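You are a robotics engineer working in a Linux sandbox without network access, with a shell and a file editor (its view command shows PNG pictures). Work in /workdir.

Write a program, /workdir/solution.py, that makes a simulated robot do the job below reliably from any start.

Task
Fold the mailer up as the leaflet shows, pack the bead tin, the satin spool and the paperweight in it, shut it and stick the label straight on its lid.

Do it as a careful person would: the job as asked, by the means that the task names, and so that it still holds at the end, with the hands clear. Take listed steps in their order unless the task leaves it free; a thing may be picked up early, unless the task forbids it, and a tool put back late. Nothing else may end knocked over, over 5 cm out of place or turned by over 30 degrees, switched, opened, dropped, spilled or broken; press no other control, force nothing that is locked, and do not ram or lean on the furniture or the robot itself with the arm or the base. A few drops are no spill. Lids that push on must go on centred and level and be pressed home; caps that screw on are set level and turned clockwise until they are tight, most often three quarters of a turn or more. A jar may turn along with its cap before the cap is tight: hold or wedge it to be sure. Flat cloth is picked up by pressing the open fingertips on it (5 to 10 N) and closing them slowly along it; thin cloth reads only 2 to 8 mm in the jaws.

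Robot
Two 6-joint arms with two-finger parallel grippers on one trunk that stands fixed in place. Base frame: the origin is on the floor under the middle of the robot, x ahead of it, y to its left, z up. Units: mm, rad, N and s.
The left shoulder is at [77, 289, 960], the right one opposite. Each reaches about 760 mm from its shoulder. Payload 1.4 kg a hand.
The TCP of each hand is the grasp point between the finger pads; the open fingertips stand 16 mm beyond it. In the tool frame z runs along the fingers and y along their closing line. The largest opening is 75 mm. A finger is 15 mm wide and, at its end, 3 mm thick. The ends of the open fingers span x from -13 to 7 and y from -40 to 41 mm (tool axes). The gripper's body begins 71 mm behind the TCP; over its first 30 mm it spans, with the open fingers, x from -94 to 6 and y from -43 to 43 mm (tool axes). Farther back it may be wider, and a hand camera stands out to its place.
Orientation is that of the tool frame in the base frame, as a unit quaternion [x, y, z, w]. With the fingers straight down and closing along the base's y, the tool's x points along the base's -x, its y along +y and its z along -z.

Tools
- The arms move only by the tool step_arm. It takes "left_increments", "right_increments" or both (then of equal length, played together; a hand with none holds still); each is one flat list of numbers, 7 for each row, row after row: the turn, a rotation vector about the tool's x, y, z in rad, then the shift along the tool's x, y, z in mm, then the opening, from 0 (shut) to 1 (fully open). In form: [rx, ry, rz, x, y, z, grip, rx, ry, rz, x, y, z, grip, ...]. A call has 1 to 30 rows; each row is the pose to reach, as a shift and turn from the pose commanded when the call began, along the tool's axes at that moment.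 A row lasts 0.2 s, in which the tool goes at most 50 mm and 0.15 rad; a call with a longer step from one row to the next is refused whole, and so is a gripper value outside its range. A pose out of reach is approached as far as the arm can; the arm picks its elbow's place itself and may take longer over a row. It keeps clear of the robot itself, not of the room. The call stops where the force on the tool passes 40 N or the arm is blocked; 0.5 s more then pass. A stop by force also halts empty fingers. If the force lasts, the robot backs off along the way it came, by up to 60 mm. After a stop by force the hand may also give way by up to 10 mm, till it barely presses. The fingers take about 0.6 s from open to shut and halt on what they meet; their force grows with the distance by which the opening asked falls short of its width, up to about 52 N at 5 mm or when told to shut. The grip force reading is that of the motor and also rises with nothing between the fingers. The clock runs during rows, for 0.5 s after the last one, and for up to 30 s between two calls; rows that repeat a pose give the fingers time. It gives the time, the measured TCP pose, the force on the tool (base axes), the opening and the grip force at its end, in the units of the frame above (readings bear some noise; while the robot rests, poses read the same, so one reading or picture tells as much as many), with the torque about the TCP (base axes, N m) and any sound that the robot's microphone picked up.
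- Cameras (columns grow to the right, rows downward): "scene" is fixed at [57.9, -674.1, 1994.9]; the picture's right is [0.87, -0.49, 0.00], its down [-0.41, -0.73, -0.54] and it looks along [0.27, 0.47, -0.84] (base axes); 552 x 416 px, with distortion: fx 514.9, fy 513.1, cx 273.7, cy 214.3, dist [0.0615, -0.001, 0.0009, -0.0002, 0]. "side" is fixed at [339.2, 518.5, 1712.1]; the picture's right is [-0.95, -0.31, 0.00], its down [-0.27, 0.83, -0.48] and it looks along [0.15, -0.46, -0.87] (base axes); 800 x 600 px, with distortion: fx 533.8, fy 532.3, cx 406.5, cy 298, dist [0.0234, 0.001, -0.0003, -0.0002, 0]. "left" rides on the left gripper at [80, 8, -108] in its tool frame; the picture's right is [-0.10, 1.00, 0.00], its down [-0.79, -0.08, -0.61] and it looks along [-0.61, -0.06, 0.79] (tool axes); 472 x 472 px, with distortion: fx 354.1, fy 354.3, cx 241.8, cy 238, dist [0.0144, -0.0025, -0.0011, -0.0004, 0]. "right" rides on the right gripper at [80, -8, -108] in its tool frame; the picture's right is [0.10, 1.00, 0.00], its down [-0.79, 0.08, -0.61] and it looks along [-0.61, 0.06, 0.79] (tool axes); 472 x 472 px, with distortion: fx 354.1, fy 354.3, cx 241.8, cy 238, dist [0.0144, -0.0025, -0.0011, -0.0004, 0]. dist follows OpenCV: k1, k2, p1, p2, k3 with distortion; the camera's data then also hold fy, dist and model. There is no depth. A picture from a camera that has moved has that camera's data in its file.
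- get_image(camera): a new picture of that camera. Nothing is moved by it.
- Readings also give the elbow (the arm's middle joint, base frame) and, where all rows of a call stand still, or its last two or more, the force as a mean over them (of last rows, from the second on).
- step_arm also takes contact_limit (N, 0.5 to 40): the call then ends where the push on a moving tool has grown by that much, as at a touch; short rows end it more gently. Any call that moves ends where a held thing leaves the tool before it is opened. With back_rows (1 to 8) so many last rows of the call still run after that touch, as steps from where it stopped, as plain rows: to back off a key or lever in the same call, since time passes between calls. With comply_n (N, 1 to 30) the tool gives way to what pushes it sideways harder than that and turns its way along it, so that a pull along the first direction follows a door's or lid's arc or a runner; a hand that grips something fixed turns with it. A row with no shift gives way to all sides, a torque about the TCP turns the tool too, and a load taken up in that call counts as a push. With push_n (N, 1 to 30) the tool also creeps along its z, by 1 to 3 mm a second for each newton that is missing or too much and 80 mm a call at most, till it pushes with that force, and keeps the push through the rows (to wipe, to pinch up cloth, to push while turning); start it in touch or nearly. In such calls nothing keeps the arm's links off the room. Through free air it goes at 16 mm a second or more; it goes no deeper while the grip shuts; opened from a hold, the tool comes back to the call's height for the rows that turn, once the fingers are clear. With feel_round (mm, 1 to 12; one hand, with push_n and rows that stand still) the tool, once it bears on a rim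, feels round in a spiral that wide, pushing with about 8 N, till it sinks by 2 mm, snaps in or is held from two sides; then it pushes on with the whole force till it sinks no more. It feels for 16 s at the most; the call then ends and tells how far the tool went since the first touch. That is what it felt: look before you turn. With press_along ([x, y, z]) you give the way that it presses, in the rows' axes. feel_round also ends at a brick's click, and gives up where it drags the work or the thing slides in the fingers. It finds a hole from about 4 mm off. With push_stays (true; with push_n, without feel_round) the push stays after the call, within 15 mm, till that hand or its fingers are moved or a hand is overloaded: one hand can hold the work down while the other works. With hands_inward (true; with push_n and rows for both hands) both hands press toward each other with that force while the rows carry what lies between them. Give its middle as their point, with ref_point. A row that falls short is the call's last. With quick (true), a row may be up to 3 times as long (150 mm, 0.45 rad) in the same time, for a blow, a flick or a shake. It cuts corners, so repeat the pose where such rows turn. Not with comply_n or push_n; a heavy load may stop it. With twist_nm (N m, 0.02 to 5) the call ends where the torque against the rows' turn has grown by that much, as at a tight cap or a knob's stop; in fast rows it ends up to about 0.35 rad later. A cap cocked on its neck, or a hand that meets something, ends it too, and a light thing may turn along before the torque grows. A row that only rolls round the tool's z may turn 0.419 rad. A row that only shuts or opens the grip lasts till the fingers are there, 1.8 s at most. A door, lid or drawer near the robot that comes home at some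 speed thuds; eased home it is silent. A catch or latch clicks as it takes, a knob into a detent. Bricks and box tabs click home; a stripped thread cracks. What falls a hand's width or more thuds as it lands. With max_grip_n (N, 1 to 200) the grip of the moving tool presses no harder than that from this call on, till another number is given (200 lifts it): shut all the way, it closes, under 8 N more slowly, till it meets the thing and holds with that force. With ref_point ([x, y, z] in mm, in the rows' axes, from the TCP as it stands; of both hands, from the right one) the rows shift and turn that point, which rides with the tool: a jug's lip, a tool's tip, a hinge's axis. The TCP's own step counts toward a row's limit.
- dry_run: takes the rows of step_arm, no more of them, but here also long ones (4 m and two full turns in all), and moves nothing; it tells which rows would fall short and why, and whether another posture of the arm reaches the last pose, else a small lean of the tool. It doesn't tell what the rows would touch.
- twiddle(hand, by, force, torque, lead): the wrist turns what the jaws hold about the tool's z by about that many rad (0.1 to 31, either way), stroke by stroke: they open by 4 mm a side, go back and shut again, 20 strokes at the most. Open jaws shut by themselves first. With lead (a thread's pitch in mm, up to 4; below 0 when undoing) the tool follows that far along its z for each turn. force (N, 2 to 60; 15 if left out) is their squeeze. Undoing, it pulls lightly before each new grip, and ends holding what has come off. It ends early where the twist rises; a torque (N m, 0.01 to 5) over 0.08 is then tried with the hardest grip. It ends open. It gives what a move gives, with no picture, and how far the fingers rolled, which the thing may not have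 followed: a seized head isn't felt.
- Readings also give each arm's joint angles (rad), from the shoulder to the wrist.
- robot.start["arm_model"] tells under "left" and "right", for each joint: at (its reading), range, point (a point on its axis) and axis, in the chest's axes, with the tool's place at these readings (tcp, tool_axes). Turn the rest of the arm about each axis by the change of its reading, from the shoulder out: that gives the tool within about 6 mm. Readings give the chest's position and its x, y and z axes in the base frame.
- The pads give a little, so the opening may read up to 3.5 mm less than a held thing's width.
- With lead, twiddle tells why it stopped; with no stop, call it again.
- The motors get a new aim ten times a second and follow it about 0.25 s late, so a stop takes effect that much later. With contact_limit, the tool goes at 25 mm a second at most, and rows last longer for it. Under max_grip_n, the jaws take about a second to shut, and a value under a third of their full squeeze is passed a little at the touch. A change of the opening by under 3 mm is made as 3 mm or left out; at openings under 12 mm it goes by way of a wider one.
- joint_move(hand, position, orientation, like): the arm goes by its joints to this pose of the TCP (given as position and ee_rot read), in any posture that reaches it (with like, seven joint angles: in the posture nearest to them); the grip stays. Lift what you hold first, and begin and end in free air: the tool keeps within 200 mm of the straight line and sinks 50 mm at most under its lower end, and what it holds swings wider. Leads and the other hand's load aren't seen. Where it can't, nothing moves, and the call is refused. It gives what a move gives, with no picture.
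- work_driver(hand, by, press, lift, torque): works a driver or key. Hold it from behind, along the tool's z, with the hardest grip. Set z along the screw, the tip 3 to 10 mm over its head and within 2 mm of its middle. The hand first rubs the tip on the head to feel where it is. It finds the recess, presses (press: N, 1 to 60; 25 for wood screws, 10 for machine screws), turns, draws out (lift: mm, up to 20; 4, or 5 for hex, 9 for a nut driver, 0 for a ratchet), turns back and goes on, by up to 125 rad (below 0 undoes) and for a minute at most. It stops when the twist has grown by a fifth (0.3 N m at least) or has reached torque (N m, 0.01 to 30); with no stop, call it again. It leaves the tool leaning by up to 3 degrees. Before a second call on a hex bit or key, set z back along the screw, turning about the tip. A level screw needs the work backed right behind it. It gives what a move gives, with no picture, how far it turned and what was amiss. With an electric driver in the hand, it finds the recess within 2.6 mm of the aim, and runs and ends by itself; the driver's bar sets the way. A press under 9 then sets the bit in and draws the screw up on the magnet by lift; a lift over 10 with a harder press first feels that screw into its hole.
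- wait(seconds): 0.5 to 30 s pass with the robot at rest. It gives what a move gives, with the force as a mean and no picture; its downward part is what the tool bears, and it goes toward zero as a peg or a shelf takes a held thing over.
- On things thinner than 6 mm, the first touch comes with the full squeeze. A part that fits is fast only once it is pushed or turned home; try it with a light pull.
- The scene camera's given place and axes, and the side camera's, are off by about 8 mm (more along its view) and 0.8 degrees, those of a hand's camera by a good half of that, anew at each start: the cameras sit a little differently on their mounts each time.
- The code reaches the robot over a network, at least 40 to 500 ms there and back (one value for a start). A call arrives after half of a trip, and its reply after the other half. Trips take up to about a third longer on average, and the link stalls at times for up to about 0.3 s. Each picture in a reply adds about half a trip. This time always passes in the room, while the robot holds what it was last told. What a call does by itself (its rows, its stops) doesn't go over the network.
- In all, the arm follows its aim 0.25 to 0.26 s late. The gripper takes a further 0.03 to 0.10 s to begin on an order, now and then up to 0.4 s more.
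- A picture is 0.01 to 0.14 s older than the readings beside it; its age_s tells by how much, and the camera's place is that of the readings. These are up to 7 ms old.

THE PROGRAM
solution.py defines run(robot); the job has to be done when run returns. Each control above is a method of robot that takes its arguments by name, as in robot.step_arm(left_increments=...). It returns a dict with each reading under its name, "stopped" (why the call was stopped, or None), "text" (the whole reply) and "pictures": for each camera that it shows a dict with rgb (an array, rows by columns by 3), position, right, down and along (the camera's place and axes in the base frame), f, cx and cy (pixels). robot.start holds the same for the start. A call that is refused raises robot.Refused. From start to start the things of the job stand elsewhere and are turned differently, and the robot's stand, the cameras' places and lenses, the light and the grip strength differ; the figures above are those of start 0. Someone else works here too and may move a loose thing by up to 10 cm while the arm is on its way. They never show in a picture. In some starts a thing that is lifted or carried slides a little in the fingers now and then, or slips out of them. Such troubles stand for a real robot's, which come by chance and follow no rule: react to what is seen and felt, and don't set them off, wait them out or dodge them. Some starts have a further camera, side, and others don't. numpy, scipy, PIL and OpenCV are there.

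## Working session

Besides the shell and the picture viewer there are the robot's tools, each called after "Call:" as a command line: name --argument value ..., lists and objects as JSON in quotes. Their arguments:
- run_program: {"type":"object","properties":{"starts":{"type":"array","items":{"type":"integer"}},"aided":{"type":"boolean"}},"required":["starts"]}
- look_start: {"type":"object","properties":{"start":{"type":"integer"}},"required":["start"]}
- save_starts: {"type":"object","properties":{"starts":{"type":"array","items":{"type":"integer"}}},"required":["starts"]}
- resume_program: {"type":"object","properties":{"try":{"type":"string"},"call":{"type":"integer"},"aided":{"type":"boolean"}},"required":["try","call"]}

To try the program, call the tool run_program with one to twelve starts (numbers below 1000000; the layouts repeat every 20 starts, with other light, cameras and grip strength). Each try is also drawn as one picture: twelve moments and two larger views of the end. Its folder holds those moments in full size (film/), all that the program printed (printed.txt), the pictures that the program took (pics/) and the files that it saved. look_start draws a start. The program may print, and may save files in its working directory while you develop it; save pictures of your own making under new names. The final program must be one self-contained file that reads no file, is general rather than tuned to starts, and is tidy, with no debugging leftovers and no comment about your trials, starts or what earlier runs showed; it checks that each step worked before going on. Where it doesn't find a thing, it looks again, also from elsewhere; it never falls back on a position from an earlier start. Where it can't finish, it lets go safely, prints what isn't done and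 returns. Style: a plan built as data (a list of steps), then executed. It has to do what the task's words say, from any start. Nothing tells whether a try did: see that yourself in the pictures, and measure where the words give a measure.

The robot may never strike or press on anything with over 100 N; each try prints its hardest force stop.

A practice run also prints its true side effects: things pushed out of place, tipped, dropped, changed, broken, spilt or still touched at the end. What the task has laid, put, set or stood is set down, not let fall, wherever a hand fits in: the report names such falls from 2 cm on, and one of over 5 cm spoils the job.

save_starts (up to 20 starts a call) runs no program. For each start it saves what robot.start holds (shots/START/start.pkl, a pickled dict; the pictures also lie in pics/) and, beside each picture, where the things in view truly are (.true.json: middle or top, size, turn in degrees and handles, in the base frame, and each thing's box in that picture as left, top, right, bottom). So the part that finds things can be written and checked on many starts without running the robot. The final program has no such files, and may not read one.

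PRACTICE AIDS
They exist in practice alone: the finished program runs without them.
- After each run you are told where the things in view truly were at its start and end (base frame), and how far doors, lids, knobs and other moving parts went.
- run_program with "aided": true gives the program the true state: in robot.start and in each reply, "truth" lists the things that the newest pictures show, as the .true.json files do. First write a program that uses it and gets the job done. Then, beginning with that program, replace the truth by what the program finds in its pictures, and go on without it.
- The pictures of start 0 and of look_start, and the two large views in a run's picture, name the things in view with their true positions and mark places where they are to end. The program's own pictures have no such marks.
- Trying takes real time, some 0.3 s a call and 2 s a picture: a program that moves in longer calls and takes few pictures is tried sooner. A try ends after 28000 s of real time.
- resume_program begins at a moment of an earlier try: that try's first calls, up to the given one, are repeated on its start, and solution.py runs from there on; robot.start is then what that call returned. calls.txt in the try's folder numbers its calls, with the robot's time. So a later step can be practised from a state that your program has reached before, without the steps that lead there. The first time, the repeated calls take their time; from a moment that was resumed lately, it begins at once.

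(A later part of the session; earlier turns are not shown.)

```bash
cd /workdir && wc -l src/*.py && cat src/60_fold.py
```

```text
   107 src/10_geom.py
    91 src/15_cam.py
   287 src/20_arm.py
    99 src/30_blank.py
   136 src/32_model.py
    87 src/34_find.py
   134 src/36_see.py
    21 src/40_job.py
   186 src/45_look.py
   176 src/50_moves.py
   110 src/55_shift.py
   406 src/60_fold.py
    66 src/70_pack.py
    76 src/75_lid.py
    70 src/78_label.py
   122 src/80_plan.py
    12 src/90_run.py
  2186 total

    # ------------------------------------------------------------ ways to fold

    def follow(self, arm, keys, step=4.0):
        """Play a stroke; the other hand, if it pins the mailer, braces against it."""
        rows = {arm: arm.line(*[stop for key in keys for stop in (key.opening, key.press, key.pose)], step=step)}
        if self.down:
            holder = self.other(arm)
            rows[holder], pose = [], holder.goal
            for q, _, wrench in rows[arm]:
                brace = self.bracing(pose, self.down, Key(Pose(arm.true_chain(q)[0]), 0, Press(wrench[:3])))
                rows[holder].append((holder.aim, holder.grip, brace.wrench(pose)))
        try:
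            self.play(rows)
        except Slipped:
            self.follow(arm, keys[-1:] * 3)

    def pin(self, arm, key, down):
        """Hold the mailer down with the fingertips."""
        self.travel(arm, key.backed(45).pose, key.opening)
        self.move(arm, key.backed(8).pose, step=10)
        if key.pinch:
            self.move(arm, key.pose, key.pose, 0.0, *[key.pose] * 4, step=4)
            if arm.opening < 1:
                raise Failed("the fingers have missed the card")
        self.move(arm, key.pose, Press(-down * Z), key.pose, key.pose, step=3)
        self.holder, self.down = arm.name, down

    def unpin(self, arm, key):
        if key.pinch:
            self.move(arm, Press(), arm.goal, arm.goal, key.opening, *[arm.goal] * 3)
        self.move(arm, Press(), arm.goal, arm.goal.shifted(6 * Z), arm.goal.shifted(-45 * arm.goal.R[:, 2]), step=8)
        self.holder, self.down = None, 0

    def catch_key(self, name, along, length, R, angle, out=0.0, up=0.0, squeeze=0.0, down=0.0, lift=0.0):
        """The outer fingertip of the open hand against a panel's far edge. R is given in the crease's frame."""
        crease, opening = self.crease(name, along), 24.0
        corner = vec(-6 * np.sign(R[2, 0]) * min(1, 7 * abs(R[2, 0])), opening / 2 * np.sign(R[0, 1]), 0)
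        radial = vec(cosd(angle), 0, sind(angle))
        edge = length * radial + vec(out, 0, up - CARD / 2 + 2.7 * abs(R[2, 1]))
        force = lift * np.cross(radial, Y) - squeeze * radial - down * Z
        return Key(crease * Pose(edge - R @ corner, R), opening, Press(crease.R @ force, corner), {name: angle})

    def touch_keys(self, name, spot, Rs, opening, finger, angles, moment=0.0, about=None):
        """For each of these turns of the hand, the Key with a fingertip (0: both) at a spot of a panel, where it touches
        the face or its rim, and presses so as to turn the crease named by about. A moment below 0 is one on the inner face."""
        poses = panel_poses(self.box, {**self.angles, **angles})
        panel, crease = poses[name], poses[PANELS[about or name][0]] * CREASES[about or name]
        way = np.copysign(1, moment)
        panel = panel * Pose((0, 0, CARD * (way < 0)), np.diag([1, 1, way]))
        points, directions = np.hstack([finger_edges(opening, side) for side in ((finger,) if finger else (-1, 1))])
        face = COVER if name == "lid" and self.angles["tuck"] < 20 else PANELS[name][3]
        tip, outline, each = vec(0, opening / 2 * finger, 0), Slab(Pose(), face, -99, 99), np.arange(len(Rs))
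        local = vec(*spot, 0) + (points - tip) @ Rs.swapaxes(1, 2) @ panel.R
        beyond = local[..., :2] @ outline.normals.T - outline.offsets
        heights = np.where(beyond.max(axis=2) <= 0, local[..., 2], -1000)
        first, near = heights.argmax(axis=1), heights > heights.max(axis=1, keepdims=True) - 0.3
        places, at = panel((*spot, 0)) - np.outer(heights[each, first], panel.R[:, 2]) - Rs @ tip, near @ points / near.sum(axis=1)[:, None]
        places[:, 2] = np.maximum(places[:, 2], TABLE - (Rs[:, 2] @ points.T).min(axis=1))
        rims = np.cross(Z, outline.normals[beyond[each, first].argmax(axis=1)] @ np.eye(2, 3)) @ panel.R.T
        across = unit(np.cross(rims, (Rs @ directions[first, :, None])[..., 0]))
        normals = np.where(points[first, 2:] < 0, across * np.sign(across @ panel.R[:, 2:]), panel.R[:, 2])
        levers = way * np.cross(places + (Rs @ at[..., None])[..., 0] - crease.p, crease.R[:, 1])
        slants = np.degrees(np.arccos(np.clip((normals * unit(levers)).sum(axis=1), -1, 1)))
        ways = unit(normals + 0.22 * unit(levers))
        forces = ways * abs(moment) / np.maximum((ways * levers).sum(axis=1), 0.4 * np.linalg.norm(levers, axis=1))[:, None]
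        return [Key(Pose(p, R), opening, Press(f, a), angles, slant) for p, R, f, a, slant in zip(places, Rs, forces, at, slants)]

    def best_turns(self, arm, stages, touching, finger, other_rows, depth):
        """From Keys for each stage of a stroke, choose one a stage: with room, square to the panel, and turning little."""
        totals, paths, last = None, None, None
        for keys in stages:
            keys = [key for key in keys if key.slant < 58 and key.press.at[2] > -depth and key.pose((0, 0, -85))[2] > TABLE + 25]
            rows, joints = self.key_rows(arm, keys) if keys else ([], np.zeros(0))
            fit = np.nonzero(joints > 0.08)[0]
            if not len(fit):
                return np.inf, None
            keys, rows = [keys[i] for i in fit], [rows[i] for i in fit]
            room = np.min([120 * joints[fit], *self.room(arm, rows, keys[0].angles, touching, other_rows, finger).values()], axis=0)
            costs = np.maximum(0, 22 - room) ** 2 / 12 + [max(0, key.slant - 15) ** 2 / 90 + (key.press.at[2] / 12) ** 2 for key in keys]
            q = np.array([row[0] for row in rows])
            if paths is None:
                totals, paths = costs, [[key] for key in keys]
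            else:
                change = (((q[:, None] - last)[..., 3:] / 0.3) ** 2).sum(axis=2)
                both = totals + change + 0.1 * change ** 2
                totals, paths = costs + both.min(axis=1), [paths[i] + [key] for i, key in zip(both.argmin(axis=1), keys)]
            last = q
        return totals.min() / len(stages), paths[totals.argmin()]

    def push_keys(self, arm, name, spot, about, peak, grip, bends, touching, other_rows):
        """A stroke that folds a crease up to the peak and lets it spring back: (cost, keys). Panels between bend under load."""
        start = self.angles[about]
        moment = strength(about) * (1 if peak > start else -0.4)

        def keys_at(Rs, a, load):
            angles = {about: a, **bends(a, load)}
            return self.touch_keys(name, spot, Rs, *grip, angles, float(load) * moment, about)

        radius = CREASES[about].inv()((*spot, 0))[0]
        angles = self.to_and_fro(start, peak, max(7, np.degrees(8 / radius)))
        marks = np.linspace(min(angles)[0], max(angles)[0], 3 + int(abs(peak - start) / (20 if "back ear" in name else 28)))
        loads = np.interp(marks, *np.transpose(sorted(angles[:np.argmax([load for _, load in angles]) + 1])))
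        cost, path = self.best_turns(arm, [keys_at(self.box.R @ HANDS, *state) for state in zip(marks, loads)], touching, grip[1], other_rows, 15 if "ear" in name else 32)
        if path is None:
            return cost, None
        joints = arm.posture([key.pose for key in path])[0].T
        keys = [keys_at(arm.true_chain(vec(*[np.interp(a, marks, q) for q in joints]))[1][None], a, load)[0] for a, load in angles]
        keys[[a for a, _ in angles].index(peak)].peak = True
        keys = [keys[0].backed(18 if "ear" in name else 30), *keys, keys[-1].backed(30)]
        return cost + max(0, 8 - self.rate(arm, keys, touching)[0]) ** 2 / 12, keys

    def push(self, places, about, peak, pin_spots, grips=((0, 0),), bends=lambda a, load: {}, also=(), dwell=0, down=14.0):
        """Fold a crease by pushing at one of these (arm, panel, spot), while the other hand pins the mailer."""
        tried = [(*self.push_keys(arm, name, spot, about, peak, grip, bends, [name, *also], []), arm, name, spot, grip)
                 for arm, name, spot in places for grip in grips]
        best = (np.inf,)
        for cost, keys, arm, name, spot, grip in sorted(tried, key=lambda t: t[0])[:6]:
            if cost + 2 < best[0]:
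                holder = self.other(arm)
                score, pin = self.best_pin(holder, pin_spots, down, keys)
                if pin and score < 8:
                    cost, keys = self.push_keys(arm, name, spot, about, peak, grip, bends, [name, *also], self.key_rows(holder, [pin])[0])
                    score, pin = self.best_pin(holder, pin_spots, down, keys) if keys else (-np.inf, None)
                best = min(best, (cost + max(0, 16 - score) ** 2 / 20, arm, keys, pin, name, grip, score), key=lambda b: b[0])
        LOG('  push', about, round(peak), [round(t[0], 1) for t in tried], best[0], best[4:], best[0] < 99 and (best[1].name, self.rate(best[1], best[2], [best[4], *also]), 'slant', [round(k.slant) for k in best[2][2::3]]))
        return best[0], lambda: self.perform(*best[1:4], down, dwell)

    def stroke(self, options, touching, spots, down=14.0, at_peak=None):
        """Of these (arm, keys), play the one that leaves most room, while the other hand pins the mailer at one of the spots."""
        rated = sorted(((*self.rate(arm, keys, touching), i) for i, (arm, keys) in enumerate(options)), key=lambda r: -min(r[0], 16) + 0.01 * r[2])
        best = (-np.inf,)
        for room, what, i in rated[:5]:
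            if min(room, 16) > best[0] + 2 and room > -20:
                arm, keys = options[i]
                score, pin = self.best_pin(self.other(arm), spots, down, keys)
                best = max(best, (min(room, score, 16), i, pin, room, what), key=lambda b: b[0])
        LOG('  stroke', touching, best[:2], best[3:], [(round(r[0]), r[1], r[2]) for r in rated[:6]])
        return 16 - best[0], lambda: self.perform(*options[best[1]], best[2], down, at_peak=at_peak)

    def enter(self, arm, keys):
        """Begin a stroke. If it begins by catching an edge, do that till the edge stays on the fingertip. Tells which Key is next."""
        held = [i + 1 for i, key in enumerate(keys) if key.holds]
        for _ in range(5):
            self.travel(arm, keys[0].pose, keys[0].opening)
            if not held:
                return 1
            self.follow(arm, keys[1:held[0]]); show(self,'caught',arm)
            if np.linalg.norm(arm.pose.p - arm.goal.p) < 14:
                return held[0]
            self.move(arm, arm.goal.shifted(20 * Z), Press(), arm.goal.shifted(25 * Z), step=8)
        raise Failed("the card's edge keeps slipping off the finger")

    def track(self, arm, keys):
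        """Play a stroke a little at a time, waiting for the card, and aim off by what the fingertips miss. Tells how far off."""
        off, part = np.zeros(3), []
        for i, key in enumerate(keys):
            part.append(key)
            if len(part) < 2 and not (key.firm or key.peak):
                continue
            for _ in range(4):
                self.follow(arm, [step.aimed(off) for step in part]); (i // 2 % PARTS == 0 or key.peak or _) and show(self,str([round(v) for k,v in (key.angles or {}).items()][:2]),arm)
                miss, way = key.pose.p - arm.pose.p, unit(key.press.force)
                there = np.linalg.norm(miss) < 3.5 if key.firm else miss @ way < (2.5 if key.peak else 6)
                blocked = (arm.felt - key.press.force) @ way > 9
                if blocked and not (there or key.firm) and i > 0.7 * len(keys):
                    return off
                if not (blocked or there and key.peak):
                    off = off + 0.7 * miss
                    across = off - off @ way * way
                    off = np.clip(off @ way, -15, 40) * way + across / max(1, np.linalg.norm(across) / 14)
                if there or blocked:
                    break
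                part = [key, key]
            if (np.linalg.norm(miss) if key.firm else miss @ way) > 12 and not key.peak:
                raise Failed("the card does not give way")
            part = []
        return off

    def perform(self, arm, keys, pin, down, dwell=0, at_peak=None):
        """Pin the mailer, play a stroke with a pause at its peak, and take both hands away."""
        holder, top = self.other(arm), [key.peak for key in keys].index(True) + 1
        self.stirred |= set(keys[top - 1].angles)
        self.pin(holder, pin, down); show(self,'pin',holder)
        off = self.track(arm, keys[self.enter(arm, keys):top])
        if dwell:
            self.read(self.robot.wait(seconds=dwell))
        rest = [key.aimed(off * 0.5 ** (i + 1)) for i, key in enumerate(keys[top:])]
        if at_peak:
            at_peak(arm)
        self.follow(arm, rest, step=7); show(self,'off')
        self.angles.update({name: a if at_peak else max(self.angles[name], rest_after(a) + min(8, dwell / 2)) for name, a in keys[top - 1].angles.items()})
        self.leave(arm)
        self.unpin(holder, pin)
        self.leave(holder)

    def to_and_fro(self, start, peak, short=8.0):
        """Angles up from a little short of where a crease rests and back to short of where it will, with the share of its full load."""
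        if peak < start:
            out = [(a, np.clip((a - start) / (peak - start), 0, 1)) for a in np.linspace(start + short, peak, 6)]
            return out + out[-2:0:-1]
        rest = max(start, rest_after(peak))
        up = np.linspace(start - short if start else 0, peak, 2 + int((peak - start) / 11))
        back = np.linspace(peak, rest - short, 3 + int((peak - rest) / 14))[1:]
        return [(a, np.clip((a - start) / max(10, peak_for(start) - start), 0, 1)) for a in up] + [(a, max(0, (a - rest) / (peak - rest))) for a in back]

    def lift_keys(self, name, along, length, R, peak):
        """Catch a flat panel's far edge with a fingertip, lift it till it takes a set, and let it down again."""
        key, lift = partial(self.catch_key, name, along, length, R), strength(name) / length
        keys = [key(0, 5, 30), key(0, 5, 5), key(0, 5), key(0, 5, 0, 0, 4), key(0, 0, 0, 11, 4), key(0, 0, 0, 11, 4)]
        for a in np.arange(0, peak + 1, 7):
            keys.append(key(a, 0, 0, np.interp(a, (0, 7, 42, 70), (9, 8, 7 if peak > 30 else 4.5, 3)), 0, lift * min(1, a / 14)))
            keys[-1].holds, keys[-1].peak = a == 21, a == peak
        rest = rest_after(peak)
        return keys + [key(a, 0, 0, 2) for a in np.linspace(peak, rest, 4)[1:]] + [key(rest), key(rest, 7)]

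    def around(self, keys, away):
        """A stroke with its way in from above and its way out."""
        return [keys[0].shifted(away + 30 * Z), keys[0].shifted(away), *keys, keys[-1].shifted(away), keys[-1].shifted(away + 30 * Z)]

    def astride(self, name, spot, R, angles, opening=0.0, force=(0, 0, 0)):
        """The Key with the pads either side of a panel's spot. R is given in the flat blank's frame."""
        panel = panel_poses(self.box, {**self.angles, **angles})[name]
        return Key(panel * Pose(vec(*spot, CARD / 2) - R @ PAD, R), opening, Press(panel.R @ force, PAD), angles)

    def ear_keys(self, ear, tilt):
        """Catch a flat ear's edge so that it takes a set, get the outer finger under it, and lift it to a tilt."""
        (x, y), crease, start, keys = np.sign(PANELS[ear][1]), self.crease(ear), self.angles[ear], []
        if start < 10:
            start, keys = 8, self.lift_keys(ear, 11 * x * y, 50.4, turn(Y, 10) @ hand(-90 * y), 28)
            keys[10].peak = False
        for t in np.linspace(0, 1, 6):
            a, R = start - 8 + t * (tilt + 8 - start), turn(Y, 10 + t * (80 - tilt)) @ hand(-90 * y)
            spot = CREASES[ear]((47 - 12 * t, (11 - 18 * t) * x * y, 0))[:2]
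            keys += self.touch_keys(ear, spot, (crease.R @ R)[None], 24, np.sign(R[0, 1]), {ear: a}, min(1, 2 * t) * strength(ear))
            if len(keys) == 1:
                keys = self.around(keys, 4 * crease.R[:, 0])[:3]
        return keys

    def scoop_keys(self, ear, tilt, roll, peak):
        """Slide the outer finger in under a lifted back ear, and lift the back wall with it."""
        y, axis, low = np.sign(PANELS[ear][1][1]), self.crease("back wall"), self.angles["back wall"]
        keys = self.ear_keys(ear, tilt) if low < 8 else []
        R = self.crease(ear).R @ turn(Y, 90 - tilt) @ hand(-90 * y)
        place, corner = self.box((98, y * (EAR_Y + 4), 2.7 * cosd(tilt))), vec(0, -12 * np.sign(R[2, 1]), 0)
        keys += [Key(Pose(place - R @ corner, R), 24, Press(-push * y * self.box.R[:, 1], corner), {ear: tilt}) for push in (2, 4)]
        for a, load in self.to_and_fro(0, peak)[1:]:
            raised, rolled = hinge(axis.p, -axis.R[:, 1], a), turn(-axis.R[:, 1], roll * a) @ R
            force = load * strength("back wall") / 40 * raised.R @ self.box.R @ vec(0, -0.8 * y, 1)
            keys.append(Key(Pose(raised(place) - rolled @ corner, rolled), 24, Press(force, corner), {"back wall": a, ear: tilt}))
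            keys[-1].peak = a == peak
        return keys + [keys[-1].backed(50)]

    def handle_keys(self, ear, tilt, spins, peak):
        """Pinch a lifted front ear, raise the front wall by it, and leave the ear flat again."""
        y, low, keys, gone = np.sign(PANELS[ear][1][1]), self.angles["front wall"], self.ear_keys(ear, tilt), 0

        def pinch(a, e, spin, load=0.0, opening=0.0):
            R = CREASES[ear].R @ turn(Y, 90) @ hand(-90 * y) @ turn(Y, -spin)
            force = turn(X, -y * e) @ Z * load * strength("front wall") / 41
            return self.astride(ear, (-95, y * 112), R, {"front wall": a, ear: e}, opening, force)

        near = pinch(low, tilt, spins[0], opening=14)
        keys += [near.shifted(near.pose.R[:, 1] * 5 * np.sign(near.pose.R[2, 1]))] + [pinch(low, tilt, spins[0])] * 4
        for a, load in self.to_and_fro(low, peak, -4)[1:]:
            gone = max(gone, (a - low) / (peak - low))
            keys.append(pinch(a, tilt - (tilt + 12) * gone ** 1.5, np.interp(gone, (0, 1), spins), load))
            keys[-1].peak = a == peak
        free = pinch(a, 0, spins[1], opening=20)
        return keys + [pinch(a, 0, spins[1]), free, free, free.backed(45)]

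    def start_wall(self, end):
        """Raise a flat wall part way by one of its ears."""
        ears, x = [f"{arm.name} {end} ear" for arm in self.arms], 1 if end == "back" else -1
        if end == "back":
            strokes = [partial(self.scoop_keys, tilt=tilt, roll=roll, peak=76) for tilt in (38, 32, 45) for roll in (0.6, 0.52, 0.45)]
        else:
            strokes = [partial(self.handle_keys, tilt=tilt, spins=spins, peak=100) for tilt in (48, 58) for spins in product((20, 0), (45, 60, 75, 30))]
        return self.stroke([(arm, stroke(ear)) for stroke in strokes for arm, ear in zip(self.arms, ears)], ears + [end + " wall"],
                           [(x * u, v) for u in (35, 22, 10, -10) for v in (-70, -45, -20, 0, 20, 45, 70)], 16)

    def flap_spots(self):
        return [(x, s * y) for x in (-15, 15) for y in (40, 130, 160, 185) for s in (-1, 1)]

    def wall_stroke(self, end):
        """How far to fold a wall and how long to hold it there. Folded ears would meet the floor beyond the upright."""
        return ({"front": 97, "back": 93}[end], 0) if max(self.angles[f"{side} {end} ear"] for side in SIDES) > 45 else ({"front": 152, "back": 170}[end], 13)

    def raise_front(self):
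        (peak, dwell), places = self.wall_stroke("front"), [(arm, "front wall", (-101, y)) for arm in self.arms for y in (-28, 28)]
        return self.push(places, "front wall", peak, self.flap_spots(), ((24, 1), (24, -1)), dwell=dwell, down=20)

    def lift_back(self):
        """Push at the tuck flap, as long as the lid hangs over the back wall."""
        places = [(arm, "lid", (x, arm.side * 55)) for arm in self.arms for x in (238, 250)]
        return self.push(places, "back wall", 122, self.flap_spots(), bends=lambda a, load: {"lid": self.angles["lid"] + 8 * load}, also=["tuck"])

    def raise_back(self):
        """Push at the lid's root. The lid comes to lie on the front wall, which bends it back."""
        def bends(a, load):
            root, front = HALF_X + WALL * cosd(a), self.angles["front wall"]
            over = np.degrees(np.arctan2(WALL * (sind(front) - sind(a)) + 3, -HALF_X - WALL * cosd(front) - root)) % 360
            return {"lid": min(self.angles["lid"], over - a) if a > 120 else self.angles["lid"]}

        peak, dwell = self.wall_stroke("back")
        places = [(arm, "lid", (x, arm.side * y)) for arm in self.arms for x, y in ((130, 62), (142, 62), (130, 40))]
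        return self.push(places, "back wall", peak, self.flap_spots(), bends=bends, also=["left lid wing", "right lid wing"], dwell=dwell, down=18)

    def fold_ear(self, ear, peak=150):
        """Start an ear at its top, where there is most room. Fold it over at its foot, where that does not tip its wall open."""
        (x, y), dwell = np.sign(PANELS[ear][1]), 0 if peak < 150 else 4 if self.angles[ear] < 60 else 25
        spots = [(93, 127), (90, 126)] if peak < 150 else [(67, 127)]
        return self.push([(arm, ear, (x * u, y * v)) for arm in self.arms for u, v in spots], ear, peak, self.flap_spots(), dwell=dwell, down=12)

    def flap_angles(self, side, outer, rolled):
        return {side + " outer wall": outer, side + " wall top": rolled / 2, side + " inner wall": rolled / 2}

    def start_side(self, side):
        """Catch a side flap's far edge and crease its inner wall."""
        s, inner = 1 if side == "left" else -1, side + " inner wall"
        lean = (10, 3, 16)[self.tries[f"crease the {side} side"] % 3]
        strokes = [self.lift_keys(inner, along, 61.4, turn(Y, lean) @ hand(-90 * s), 77) for along in (0, -12, 12, -24, 24)]
        return self.stroke([(getattr(self, side), keys + [keys[-1].backed(45)]) for keys in strokes], [inner], self.flap_spots(), 16)

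    def roll_keys(self, side, x, pitch):
        """Push a side flap up and over with the inner finger, and bring it down towards the outer one. A flap that has been
        rolled before and has sprung up again is stood upright by the outer finger."""
        def turned(lean, a):
            return crease.R @ turn(Y, lean) @ hand(-90 * s) @ turn(Y, np.interp(a, (5, 70), (0, -pitch)))

        s, inner, outer = SIDES[side], side + " inner wall", side + " outer wall"
        low, bent, crease = self.angles[outer], self.rolled(side), self.crease(outer)
        again, finger, keys = bent > 75, -np.sign((crease.R.T @ turned(0, 0))[0, 1]), []
        if again:
            for a in np.linspace(low - 7, 91, 3 + int((91 - low) / 9)):
                R, load = turned(np.interp(a, (45, 91), (40, 24)), 91), max(a - low, 1) / (91 - low)
                keys += self.touch_keys(outer, (x, s * 136), R[None], 72, -finger, self.flap_angles(side, a, bent), load * strength(outer))
            states, reaches = [(91, b, b > bent) for b in np.arange(172, bent - 14, -8)[::-1]], ((195, 236, 263), (196, 208, 194))
        else:
            states = [(low, bent - 10, 0), (low, bent, 0), (low, bent + 10, 0.5)] + [(a, bent + 22, 1) for a in np.linspace(low + 2, 91, 3 + int((91 - low) / 9))]
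            states, reaches = states + [(91, b, 1) for b in np.arange(172, bent + 26, -8)[::-1]], ((40, 70, 140, 185, 215, 270), (207, 198, 198, 207, 207, 192))
        for a, b, load in states:
            lean = np.interp(a + b, (45, 120, 195, 245), (34, 20, 18, 0))
            R, spot = turned(lean, a), (np.interp(a, (5, 70), (x / 2, x)), s * np.interp(a + b, *reaches))
            key, = self.touch_keys(inner, spot, R[None], 0, finger, self.flap_angles(side, a, b), load * strength(outer), outer if a < 91 else inner)
            tip, reach = key.pose.p, (0.5 - crease.inv()(key.pose.p)[0]) / cosd(lean)
            key.opening = np.interp(a + b, (70, 140), (14, 60)) if a < 91 else min(72, reach + np.interp(b, (80, 100), (15, 0)))
            key.press.at[1] += key.opening / 2 * finger
            key.pose.p = tip - R @ vec(0, key.opening / 2 * finger, 0)
            if a == 91:
                key.press.force = key.press.force * Z - 2.3 * crease.R[:, 0]
            keys.append(key)
        keys[-1].peak = True
        free = Key(keys[-1].pose.shifted(3 * crease.R[:, 0]), 26, angles=keys[-1].angles)
        return [keys[0].backed(35), keys[0].backed(15)] + keys + [free, free.shifted(45 * Z - 25 * free.pose.R[:, 2])]

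    def nibble(self, arm):
        """Pinch a rolled side till its tabs are over their slots, ease off, and rock it till they click in."""
        clicks = self.clicks
        for _ in range(3):
            self.press_on(arm, 0.0, Press(), *[arm.goal] * 6, max_grip_n=200); show(self, 'pinch', arm)
            self.press_on(arm, 0.0, *[arm.goal] * 4, max_grip_n=4); LOG('  eased', arm.squeeze)
            if arm.squeeze < 13 and arm.opening < 11:
                break
            self.press_on(arm, 14.0, *[arm.goal] * 5, max_grip_n=200)
        for force, grip in ((0, 4), (4, 4), (4, 4), (7, 4), (7, 4), (11, 8), (14, 11)):
            if self.clicks < clicks + 2 and 6 < arm.opening < 11 and arm.pose.p[2] > TABLE + 12:
                at = Pose(arm.pose.p, arm.goal.R)
                self.press_on(arm, Press(-force * Z), *[at * hinge(PAD, Y, a) for a in (6, -6, 6, -6, 0)], swing=3, max_grip_n=grip); show(self, 'rock', arm)
        self.press_on(arm, Press(), *[Pose(arm.pose.p, arm.goal.R)] * 2)
        self.press_on(arm, max(14, arm.opening + 4), *[arm.goal] * 5, max_grip_n=200)
        if self.clicks > clicks:
            self.done.add(arm.name + " tabs")

    def side_stroke(self, side, strokes):
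        self.done -= {side + " tabs", side + " seated"}
        return self.stroke([(getattr(self, side), strokes(side, x, pitch)) for x in (-18, -26, -10) for pitch in (20, 26, 32)],
                           [f"{side} {name}" for name in ("inner wall", "wall top", "outer wall", "front ear", "back ear")], "front wall", 8, self.nibble)

    def roll_side(self, side):
        return self.side_stroke(side, self.roll_keys)

    def pinch_keys(self, side, x, pitch):
        """Come down astride a side that is rolled, but whose tabs are not in."""
        R = self.box.R @ turn(Z, 90 * SIDES[side]) @ hand(-90 * SIDES[side]) @ turn(Y, -pitch)
        key = Key(Pose(self.box((x, SIDES[side] * 84, 30)), R), 30, angles=self.flap_angles(side, 90, 180))
        keys = [key.backed(60), key.backed(40), key.backed(20), key, key.backed(0), key.backed(60)]
        key.peak = True
        return keys

    def pinch_side(self, side):
        return self.side_stroke(side, self.pinch_keys)

    def seat(self, side):
        """Press on a rolled side, so that its tabs go all the way into their slots."""
        def press():
            at = self.reach(arm, key); show(self, 'seat', arm)
            self.move(arm, *[stop for force in (6, 12, 18, 18) for stop in (Press(-force * Z), *[at.pose] * 5)]); show(self, 'seated', arm)
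            self.unpin(arm, at); show(self, 'off')
            self.leave(arm)
            self.done.add(side + " seated")

        keys = [(arm, Key(self.box * Pose((x, SIDES[side] * 82, WALL + CARD + 1), hand(yaw) @ turn(X, lean)), 0), abs(lean) / 5 + abs(x) / 10)
                for arm in self.arms for x in (0, -15, -28) for yaw in (-90, -70, 70, 90) for lean in (-12, 0, 12)]
        cost, arm, key = self.best_key(keys, [f"{side} {name}" for name in ("wall top", "inner wall", "outer wall", "front ear", "back ear")])
        return cost, press
```

```bash
cd /workdir && cat src/80_plan.py src/90_run.py
```

```text
    # ------------------------------------------------------------ working through the plan

    def near(self, place):
        if place is self.box:
            return True
        off = self.box.p - place.p
        return abs(off[0]) < 15 and abs(off[1]) < 45 and abs(wrap(self.box.yaw - place.yaw)) < 8

    def attempt(self, step):
        """Slide the mailer to the first of the step's places that leaves the hands room, and do the step."""
        here, options, first = self.box, [], self.tries[step.name] // 2
        for i in range(len(step.places)):
            place = step.places[(first + i) % len(step.places)]
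            place = here if place is HERE else self.free_place(*place)
            self.box = here if self.near(place) else place
            if all(self.box is not option[3] for option in options):
                options.append((*step.way(self), place, self.box))
                LOG('  option', place and place.p[:2], place and round(place.yaw), round(options[-1][0], 1))
            self.box = here
            if options[-1][0] <= step.fair:
                break
        cost, action, place, _ = min(options, key=lambda option: option[0])
        if not self.near(place):
            for _ in range(3):
                if self.near(place) or not self.shift(place):
                    break
            cost, action = step.way(self)
        if cost > 60:
            raise Failed("the hands have no room for it")
        action()

    def work(self, steps):
        """Do each step till it is seen to be done, having made good what it needs."""
        for step in steps:
            while not step.done(self, self.tries[step.name]):
                if self.tries[step.name] >= step.tries:
                    raise Unfinished(f"could not {step.name}")
                self.work(step.needs)
                LOG('##', step.name, self.tries[step.name], 'call', self.robot.n)
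                try:
                    self.attempt(step)
                except (Failed, self.robot.Refused) as trouble:
                    print(f"{step.name}: {trouble}"); LOG('!! ', step.name, trouble)
                    self.let_go()
                self.tries[step.name] += 1
                if "set up" in self.done:
                    self.look()

    def rolled(self, side):
        return self.angles[side + " wall top"] + self.angles[side + " inner wall"]

    def locked(self, side):
        return self.angles[side + " outer wall"] >= 82 and self.rolled(side) >= 165


# ---------------------------------------------------------------- the plan

HERE = None
# done(job, tries) tells whether the step has worked; way(job) gives how tight it is and the action. places are those
# (x, y, yaw) that the mailer may be slid to for it, fair is the tightness at which a place is taken without more ado.
Step = namedtuple("Step", "name done way places fair needs tries", defaults=([HERE], 12, (), 5))

ASKEW = [(370, 40, -25), (345, 40, -25), (400, 40, 0), (370, 40, 25)]
EARS = {"right back": [HERE, (390, 160, -10), (400, 120, 0), (375, 100, -18)], "left back": [HERE, (385, 20, 8), (400, 40, 20), (385, 20, -5), (400, 100, 28)],
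        "right front": [HERE, (400, 120, 15), (385, 120, 0)], "left front": [HERE, (400, 40, 0), (385, 40, -12)]}
SQUARE = {"right": [(397, 200, -10), (408, 160, -10), (385, 200, 5), (410, 60, -15), (390, 0, 20), (372, -40, 20), (400, 120, 20)],
          "left": [(380, 60, -20), (385, 160, -10), (395, 0, -20), (380, -50, -24), (400, -100, 12), (405, -40, 18), (360, 100, -20)]}
NEAR = [(360, 40, 0), (380, 40, -12), (380, 40, 12)]
PACKING = [(360, 70, -28), (345, 40, -35), (375, 40, -15)]
LABELLING = [(385, 100, -25), (385, 100, -40), (385, 100, 0), (385, 100, 20)]


def bent(panel, angle):
    """Card springs back, so a little less is asked for after each try."""
    return lambda job, tries: job.angles[panel] >= angle - 2 * tries


def noted(what):
    return lambda job, tries: what in job.done


def ear_steps(*sides):
    """A back ear takes two strokes: the hand is beside its wing in the first, and in front of it in the second."""
    strokes = {"back": [("start", 28, 88), ("fold in", 80, 150)], "front": [("fold in", 80, 150)]}
    return [Step(f"{verb} the {ear} ear", bent(ear + " ear", rest), partial(Job.fold_ear, ear=ear + " ear", peak=peak), EARS[ear], 11)
            for end in strokes for side in sides for ear in [f"{side} {end}"] for verb, rest, peak in strokes[end]]


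def side_steps(side):
    places = SQUARE[side]
    start = Step(f"crease the {side} side", lambda job, tries: job.rolled(side) >= 25 - tries, partial(Job.start_side, side=side), [HERE, *places], 15)
    walls = [Step("square the back wall", bent("back wall", 86), Job.raise_back, [HERE, *places, *ASKEW], 20, tries=7),
             Step("square the front wall", bent("front wall", 86), Job.raise_front, [HERE, *places, *ASKEW], 14, tries=7)]
    wing = Step(f"straighten the {side} wing", lambda job, tries: job.angles[side + " lid wing"] <= 10 + 3 * tries,
                partial(Job.straighten_wing, side=side), [HERE, *NEAR], 20)
    roll = Step(f"roll the {side} side", lambda job, tries: job.locked(side), partial(Job.roll_side, side=side), places, 10,
                [start, *ear_steps(side), wing, *walls])
    click = Step(f"lock the {side} tabs", lambda job, tries: job.locked(side) and (side + " tabs" in job.done or tries >= 3),
                 partial(Job.pinch_side, side=side), [HERE, *places], 14, [roll])
    return [roll, click, Step(f"seat the {side} tabs", lambda job, tries: job.locked(side) and side + " seated" in job.done,
                              partial(Job.seat, side=side), [HERE, *places], 14, [roll, click])]


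WINGS = [Step(f"fold the {side} wing", bent(side + " lid wing", 88), partial(Job.fold_wing, side=side), NEAR, 20) for side in SIDES]
SWING = Step("swing the lid down", lambda job, tries: job.angles["lid"] >= 62, Job.shut, LABELLING, 14, WINGS)
PLAN = [Step("find the things", noted("set up"), Job.set_up, tries=3),
        Step("start the back wall", bent("back wall", 22), partial(Job.start_wall, end="back"), ASKEW),
        Step("start the front wall", bent("front wall", 30), partial(Job.start_wall, end="front"), ASKEW),
        Step("lift the front wall", bent("front wall", 70), Job.raise_front, ASKEW),
        Step("lift the back wall", bent("back wall", 52), Job.lift_back, ASKEW),
        Step("raise the back wall", bent("back wall", 86), Job.raise_back, ASKEW),
        Step("raise the front wall", bent("front wall", 86), Job.raise_front, ASKEW),
        *ear_steps("right", "left"), *side_steps("right"), *side_steps("left"),
        *[Step(f"pack the {name}", noted(name), partial(Job.pack, name=name, y=y, layer=layer), PACKING, 20)
          for name, y, layer in (("paperweight", 33, 0), ("satin spool", -33, 0), ("bead tin", 33, 1))],
        Step("fold the tuck flap", bent("tuck", 74), Job.fold_tuck, NEAR, 30),
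        *WINGS,
        SWING,
        Step("press the lid home", lambda job, tries: job.angles["lid"] >= 82 and "lid" in job.done, Job.press_lid, [HERE, *LABELLING], 14, [SWING]),
        Step("lay the label on the lid", lambda job, tries: job.labelled(), Job.lay_label, LABELLING, 24),
        Step("press the label on", noted("label pressed"), Job.press_label)]


def run(robot):
    job = Job(robot)
    for i, step in enumerate(PLAN):
        try:
            job.work([step])
        except (Unfinished, Failed, robot.Refused) as trouble:
            job.let_go()
            print(f"Stopped: {trouble}. Not done: {'; '.join(step.name for step in PLAN[i:])}.")
            return
    print("The mailer is folded, packed, shut and labelled.")
```

```bash
cd /workdir && cat lg.sh sum.sh; W=230 ./lg.sh 094_start69 'start the right back ear' 90
```

```text
#!/bin/bash
# lg.sh rundir pattern [lines] : the log of one step
cd /workdir; d=$(ls -d runs/$1* | head -1); awk -v p="$2" '/^##/{on=($0~p)} on' $d/log.txt | grep -vE "call [0-9]+ \[.stops so far[^]]*\] None" | sed -E "s/np.float64//g; s/([0-9]\.[0-9])[0-9]{4,}/\1/g; s/,74[0-9] (-?[0-9]+) t0/ \1/; s/ op0.0//; s/\[ +/[/g; s/  +/ /g" | grep -vE "${X:-^ (look|lag|slide)}" | cut -c1-${W:-190} | head -${3:-40}
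#!/bin/bash
# sum.sh run : one line a step
cd /workdir; for d in $(ls -d runs/$1* 2>/dev/null || echo $1); do echo "== $d"; python3 - $d <<'P'
import sys,re
out=[];cur=None
for l in open(sys.argv[1]+'/log.txt'):
    l=l.rstrip()
    if l.startswith('##'):
        cur=[re.sub(r' call ','@',l[3:]).replace('the ','').replace('fold in ','').replace(' 0@','@'),[], '']; out.append(cur); prev=globals().get('st',{})
    elif cur is None: continue
    elif l.startswith('  option'): cur[1].append('c'+l.split()[-1].split('.')[0])
    elif l.startswith(' shift'): cur[1].append(l.split()[-2][:2].upper())
    elif 'heard' in l: cur[1].append('<'+l.split('heard:')[1].split("'")[0].strip()[:30]+'>')
    elif l.startswith(('!!','STOP','   travel','END','Traceback','  seen')) or 'Error' in l: cur[1].append(re.sub(r' +',' ',l.strip()).replace('seen ','')[:110])
    elif l.startswith('  state'):
        st=dict((k,int(v.rstrip('?'))) for k,v in (w.split('=') for w in l.split()[1:]))
        cur[2]=' '.join(f'{k}={st.get(k,0)}' for k in {**prev,**st} if abs(st.get(k,0)-prev.get(k,0))>2)
print('; '.join(f"{a} {' '.join(b)} > {c}" for a,b,c in out[int(__import__('os').environ.get('F',1)):]))
P
done
## start the right back ear 0 call 283
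 pin left [-15. 160. 2.2] 60.0 [-0.9 -0.5 0. ] [0. 0. -1.] twist 0.81 (18, 'feeder')
 push right back ear 88 [(975.3), (975.8), (4.6), (5.0)] 5.3 ('right back ear', (0, 0), (12.0)) ('right', ((6.9), 'stand'), 'slant', [17, 2, 1, 1, 1, 0])
 option [363.9 202.1] -30 5.3
286 pin l at[-14.1 160.9 2.1] err[0.9 0.9 -0.1] felt[-0.2 -0.1 -12.1] op60.1 | M373,202 -29 
288 [-14] r at[75.5 -123.7 37.4] err[0.3 -0.2 -1.6] felt[0.1 -0.7 0.7] | M373,202 -29 
292 [77] r at[29.7 -97.5 46.1] err[20.5 5.8 8.2] felt[-3.5 2.8 -1.9] | M368,205,744 -31 t1 Low=1.3 Row=-5.0 Rwt=2.3 Rbe=15.0
293 [88] r at[18.2 -89.6 44.2] err[16.6 4.1 7.3] felt[-2.4 2.2 -1.3] | M361,209 -34 Low=0.0 Row=-0.3 Rwt=1.3 Rbe=3.6
294 off | M360,209 -34 Rbe=2.4 Riw=1.2
 state fw=87 bw=89 Lfe=-4 Lbe=-17 Rfe=-12
## start the right back ear 1 call 302
 pin right [15. -130. 6.] 0 [-0.7 0.5 0.5] [-0.6 0. -0.8] twist 0.11 (-19, 'other arm')
 pin right [15. -185. 5.7] 0 [-0.8 -0. 0.6] [-0.6 0. -0.8] twist 0.54 (-18, 'other arm')
 pin right [15. -40. 6.2] 60.0 [-0.6 0.4 0.7] [-0.6 0.3 -0.7] twist 0.22 (-15, 'other arm')
 pin right [15. -40. 5.2] 60.0 [-0.8 0.4 0.5] [-0.4 0.2 -0.9] twist 0.18 (-11, 'right back ear')
 pin left [-15. 160. 2.2] 60.0 [-0.9 -0.5 0. ] [0. 0. -1.] twist 0.65 (20, 'feeder')
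 push right back ear 88 [(1.3), (2.1), (6.3), (8.2)] 6.7 ('right back ear', (0, 0), (13.1)) ('right', ((6.9), 'right lid wing'), 'slant', [33, 11, 2, 2, 15])
 option [351.4 209.7] -35 6.7
305 pin l at[-14.6 160.1 2.1] err[0.4 0.1 -0.1] felt[-0.2 -0.1 -11.1] op59.9 | M360,209 -34 bw=88.5 Llidwg=-1.4 lid=-0.3
307 [3] r at[64.4 -123.3 45. ] err[-0.4 4.2 5.1] felt[0. -0.8 -0.1] | M363,209 -33 Rlidwg=1.8
310 [51] r at[37.8 -122.3 39.2] err[23.1 -7.1 1.6] felt[-3.8 6.5 -4.3] | M363,209,744 -33 t1 Low=1.4 Row=-5.5 Rwt=3.5 Rbe=15.1
311 [51] r at[33. -121.8 39.1] err[27. -11.1 0.5] felt[-3.9 8.5 -5.6] | M362,211,744 -33 t2 Rlidwg=0.7
312 [51] r at[24.6 -118.1 39.2] err[23.7 -11.6 -0.4] felt[-3.2 9.2 -6.2] | M359,216,744 -35 t2 Row=-6.4 Rbe=16.0
314 off | M357,222 -37 Low=-0.0 Row=-0.0 Rwt=1.3 Rbe=2.2 Rlidwg=-1.4
 state fw=87 bw=88 Lfe=-4 Lbe=-16 Rfe=-12
## start the right back ear 2 call 322
 pin left [-15. 160. 3.8] 60.0 [-0.7 -0.7 -0.3] [0.2 0.2 -1. ] twist 0.76 (23, 'left lid wing')
 push right back ear 88 [(0.9), (1.2), (0.8), (0.8)] 1.4 ('right back ear', (0, 0), (12.2)) ('right', ((22.0), 'right lid wing'), 'slant', [2, 1, 1, 1, 1])
 option [360. 210.] -10 1.5
 best_key 0.0 left [-56.2 -0. 42. ] [-0. -1. -0. -1. 0. -0.1 0.1 0. -1. ]
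 shift [360. 210.] -10 drag 0
326 pinched l at[-55.6 0. 42. ] err[-0.4 -0. -1.1] felt[-0.3 0.2 1.8] op2.5 | M356,222 -37 fw=86.8
327 dragged l at[-31. -26.5 42.6] err[0.8 1.3 -0.5] felt[-0.2 -0.1 0.2] op2.5 | M371,211 -10 bw=83.5
 state fw=85 bw=84 Lfe=-5 Lbe=-15 Rfe=-12 Rbe=3
 pin left [-15. 160. 3.8] 60.0 [-0.7 -0.7 -0.3] [0.2 0.2 -1. ] twist 0.75 (26, 'front wall')
 push right back ear 88 [(1.0), (975.6), (0.8), (0.8)] 1.3 ('right back ear', (0, 0), (12.4)) ('right', ((22.7), 'right lid wing'), 'slant', [2, 1, 1, 1, 2])
338 pin l at[-14.1 159.3 4.6] err[0.9 -0.7 0.8] felt[0.1 0.1 -12.8] op59.9 | M371,211 -10 
340 [4] r at[63.9 -128.8 38. ] err[1.7 -1.3 -1.4] felt[-0.1 0.6 0.3] | M371,211 -10 
344 [88] r at[30. -89.6 57. ] err[25.8 3.1 19.6] felt[-3.1 1.8 -1.9] | M366,211,744 -11 t1 Low=1.3 Row=-4.9 Rwt=2.4 Rbe=16.5
345 off | M365,211 -12 Low=-0.0 Row=-0.1 Rwt=1.3 Rbe=1.9
 state fw=85 bw=88 Lfe=-5 Lbe=-15 Rfe=-13 Rbe=3
## start the right back ear 3 call 354
 pin left [-15. 160. 3.8] 60.0 [-0.7 -0.7 -0.3] [0.2 0.2 -1. ] twist 0.73 (22, 'left lid wing')
 push right back ear 88 [(0.9), (1.1), (0.8), (0.8)] 1.4 ('right back ear', (0, 0), (12.3)) ('right', ((21.2), 'right lid wing'), 'slant', [5, 2, 1, 1, 2])
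 option [360. 210.] -10 1.5
357 pin l at[-12.8 159.2 4.6] err[2.2 -0.8 0.9] felt[-0.1 0.1 -12.6] op60.1 | M365,211 -12 bw=88.2
359 [4] r at[61.3 -130. 38.5] err[1.2 -2.5 -1.5] felt[-0.3 0.7 -0.3] | M365,211 -12 Rlidwg=-0.1
363 [76] r at[33. -102.3 48.1] err[31.6 -4.1 11.4] felt[-3.6 5.8 -2.9] | M363,211,744 -12 t1 Low=1.3 Row=-4.8 Rwt=2.2 Rbe=17.5
364 [88] r at[30.5 -92.5 46.1] err[32.4 -7. 9.6] felt[-3. 6.9 -2.9] | M361,213,744 -13 t2 Row=-5.7
365 off | M356,213 -15 Low=-0.0 Row=-0.0 Rwt=1.3 Rbe=2.2
 state fw=85 bw=88 Lfe=-5 Lbe=-15 Rfe=-12 Rbe=3
## start the right back ear 4 call 373
 pin left [-15. 160. 3.8] 60.0 [-0.7 -0.7 -0.3] [0.2 0.2 -1. ] twist 0.66 (22, 'left lid wing')
 push right back ear 88 [(2.1), (4.7), (0.8), (1.0)] 1.2 ('right back ear', (0, 0), (12.7)) ('right', ((25.2), 'board'), 'slant', [20, 2, 1, 1, 2])
 option [380. 210.] 0 1.3
 best_key 0.0 left [-56.9 35. 42. ] [-0. -1. -0. -1. 0. -0.1 0.1 0. -1. ]
 shift [380. 210.] 0 slide 0
 state fw=85 bw=85 Lfe=-4 Lbe=-15 Rfe=-12 Rbe=3
 pin left [-15. 160. 3.8] 60.0 [-0.7 -0.7 -0.3] [0.2 0.2 -1. ] twist 0.75 (26, 'left lid wing')
 push right back ear 88 [(2.3), (5.2), (0.8), (0.9)] 1.4 ('right back ear', (0, 0), (12.4)) ('right', ((21.9), 'right lid wing'), 'slant', [1, 1, 1, 1, 1])
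399 pin l at[-15.9 157. 4.5] err[-0.9 -3. 0.7] felt[-0.2 0.3 -11.4] op59.9 | M388,212 -3 bw=85.5
401 [4] r at[60.6 -128.9 36.8] err[-0.8 -1.5 -2.8] felt[-0.1 -0.1 0.3] | M388,212 -3 Rwt=-0.1 Riw=0.1
405 [88] r at[31.3 -92.3 53.8] err[28.5 -1.3 17.2] felt[-3.5 1.7 -1.5] | M384,212,743 -5 t1 Low=1.2 Row=-4.8 Rwt=2.5 Rbe=16.8
406 [88] r at[31.1 -91.8 53.4] err[28. -2.8 17.2] felt[-2.9 3.4 -2.3] | M384,212,743 -5 t1 
407 off | M384,212 -5 Low=0.0 Row=-0.2 Rwt=1.3 Rbe=1.8 Riw=1.0
 state fw=85 bw=88 Lfe=-4 Lbe=-15 Rfe=-11 Rbe=5
STOP could not start the right back ear
```

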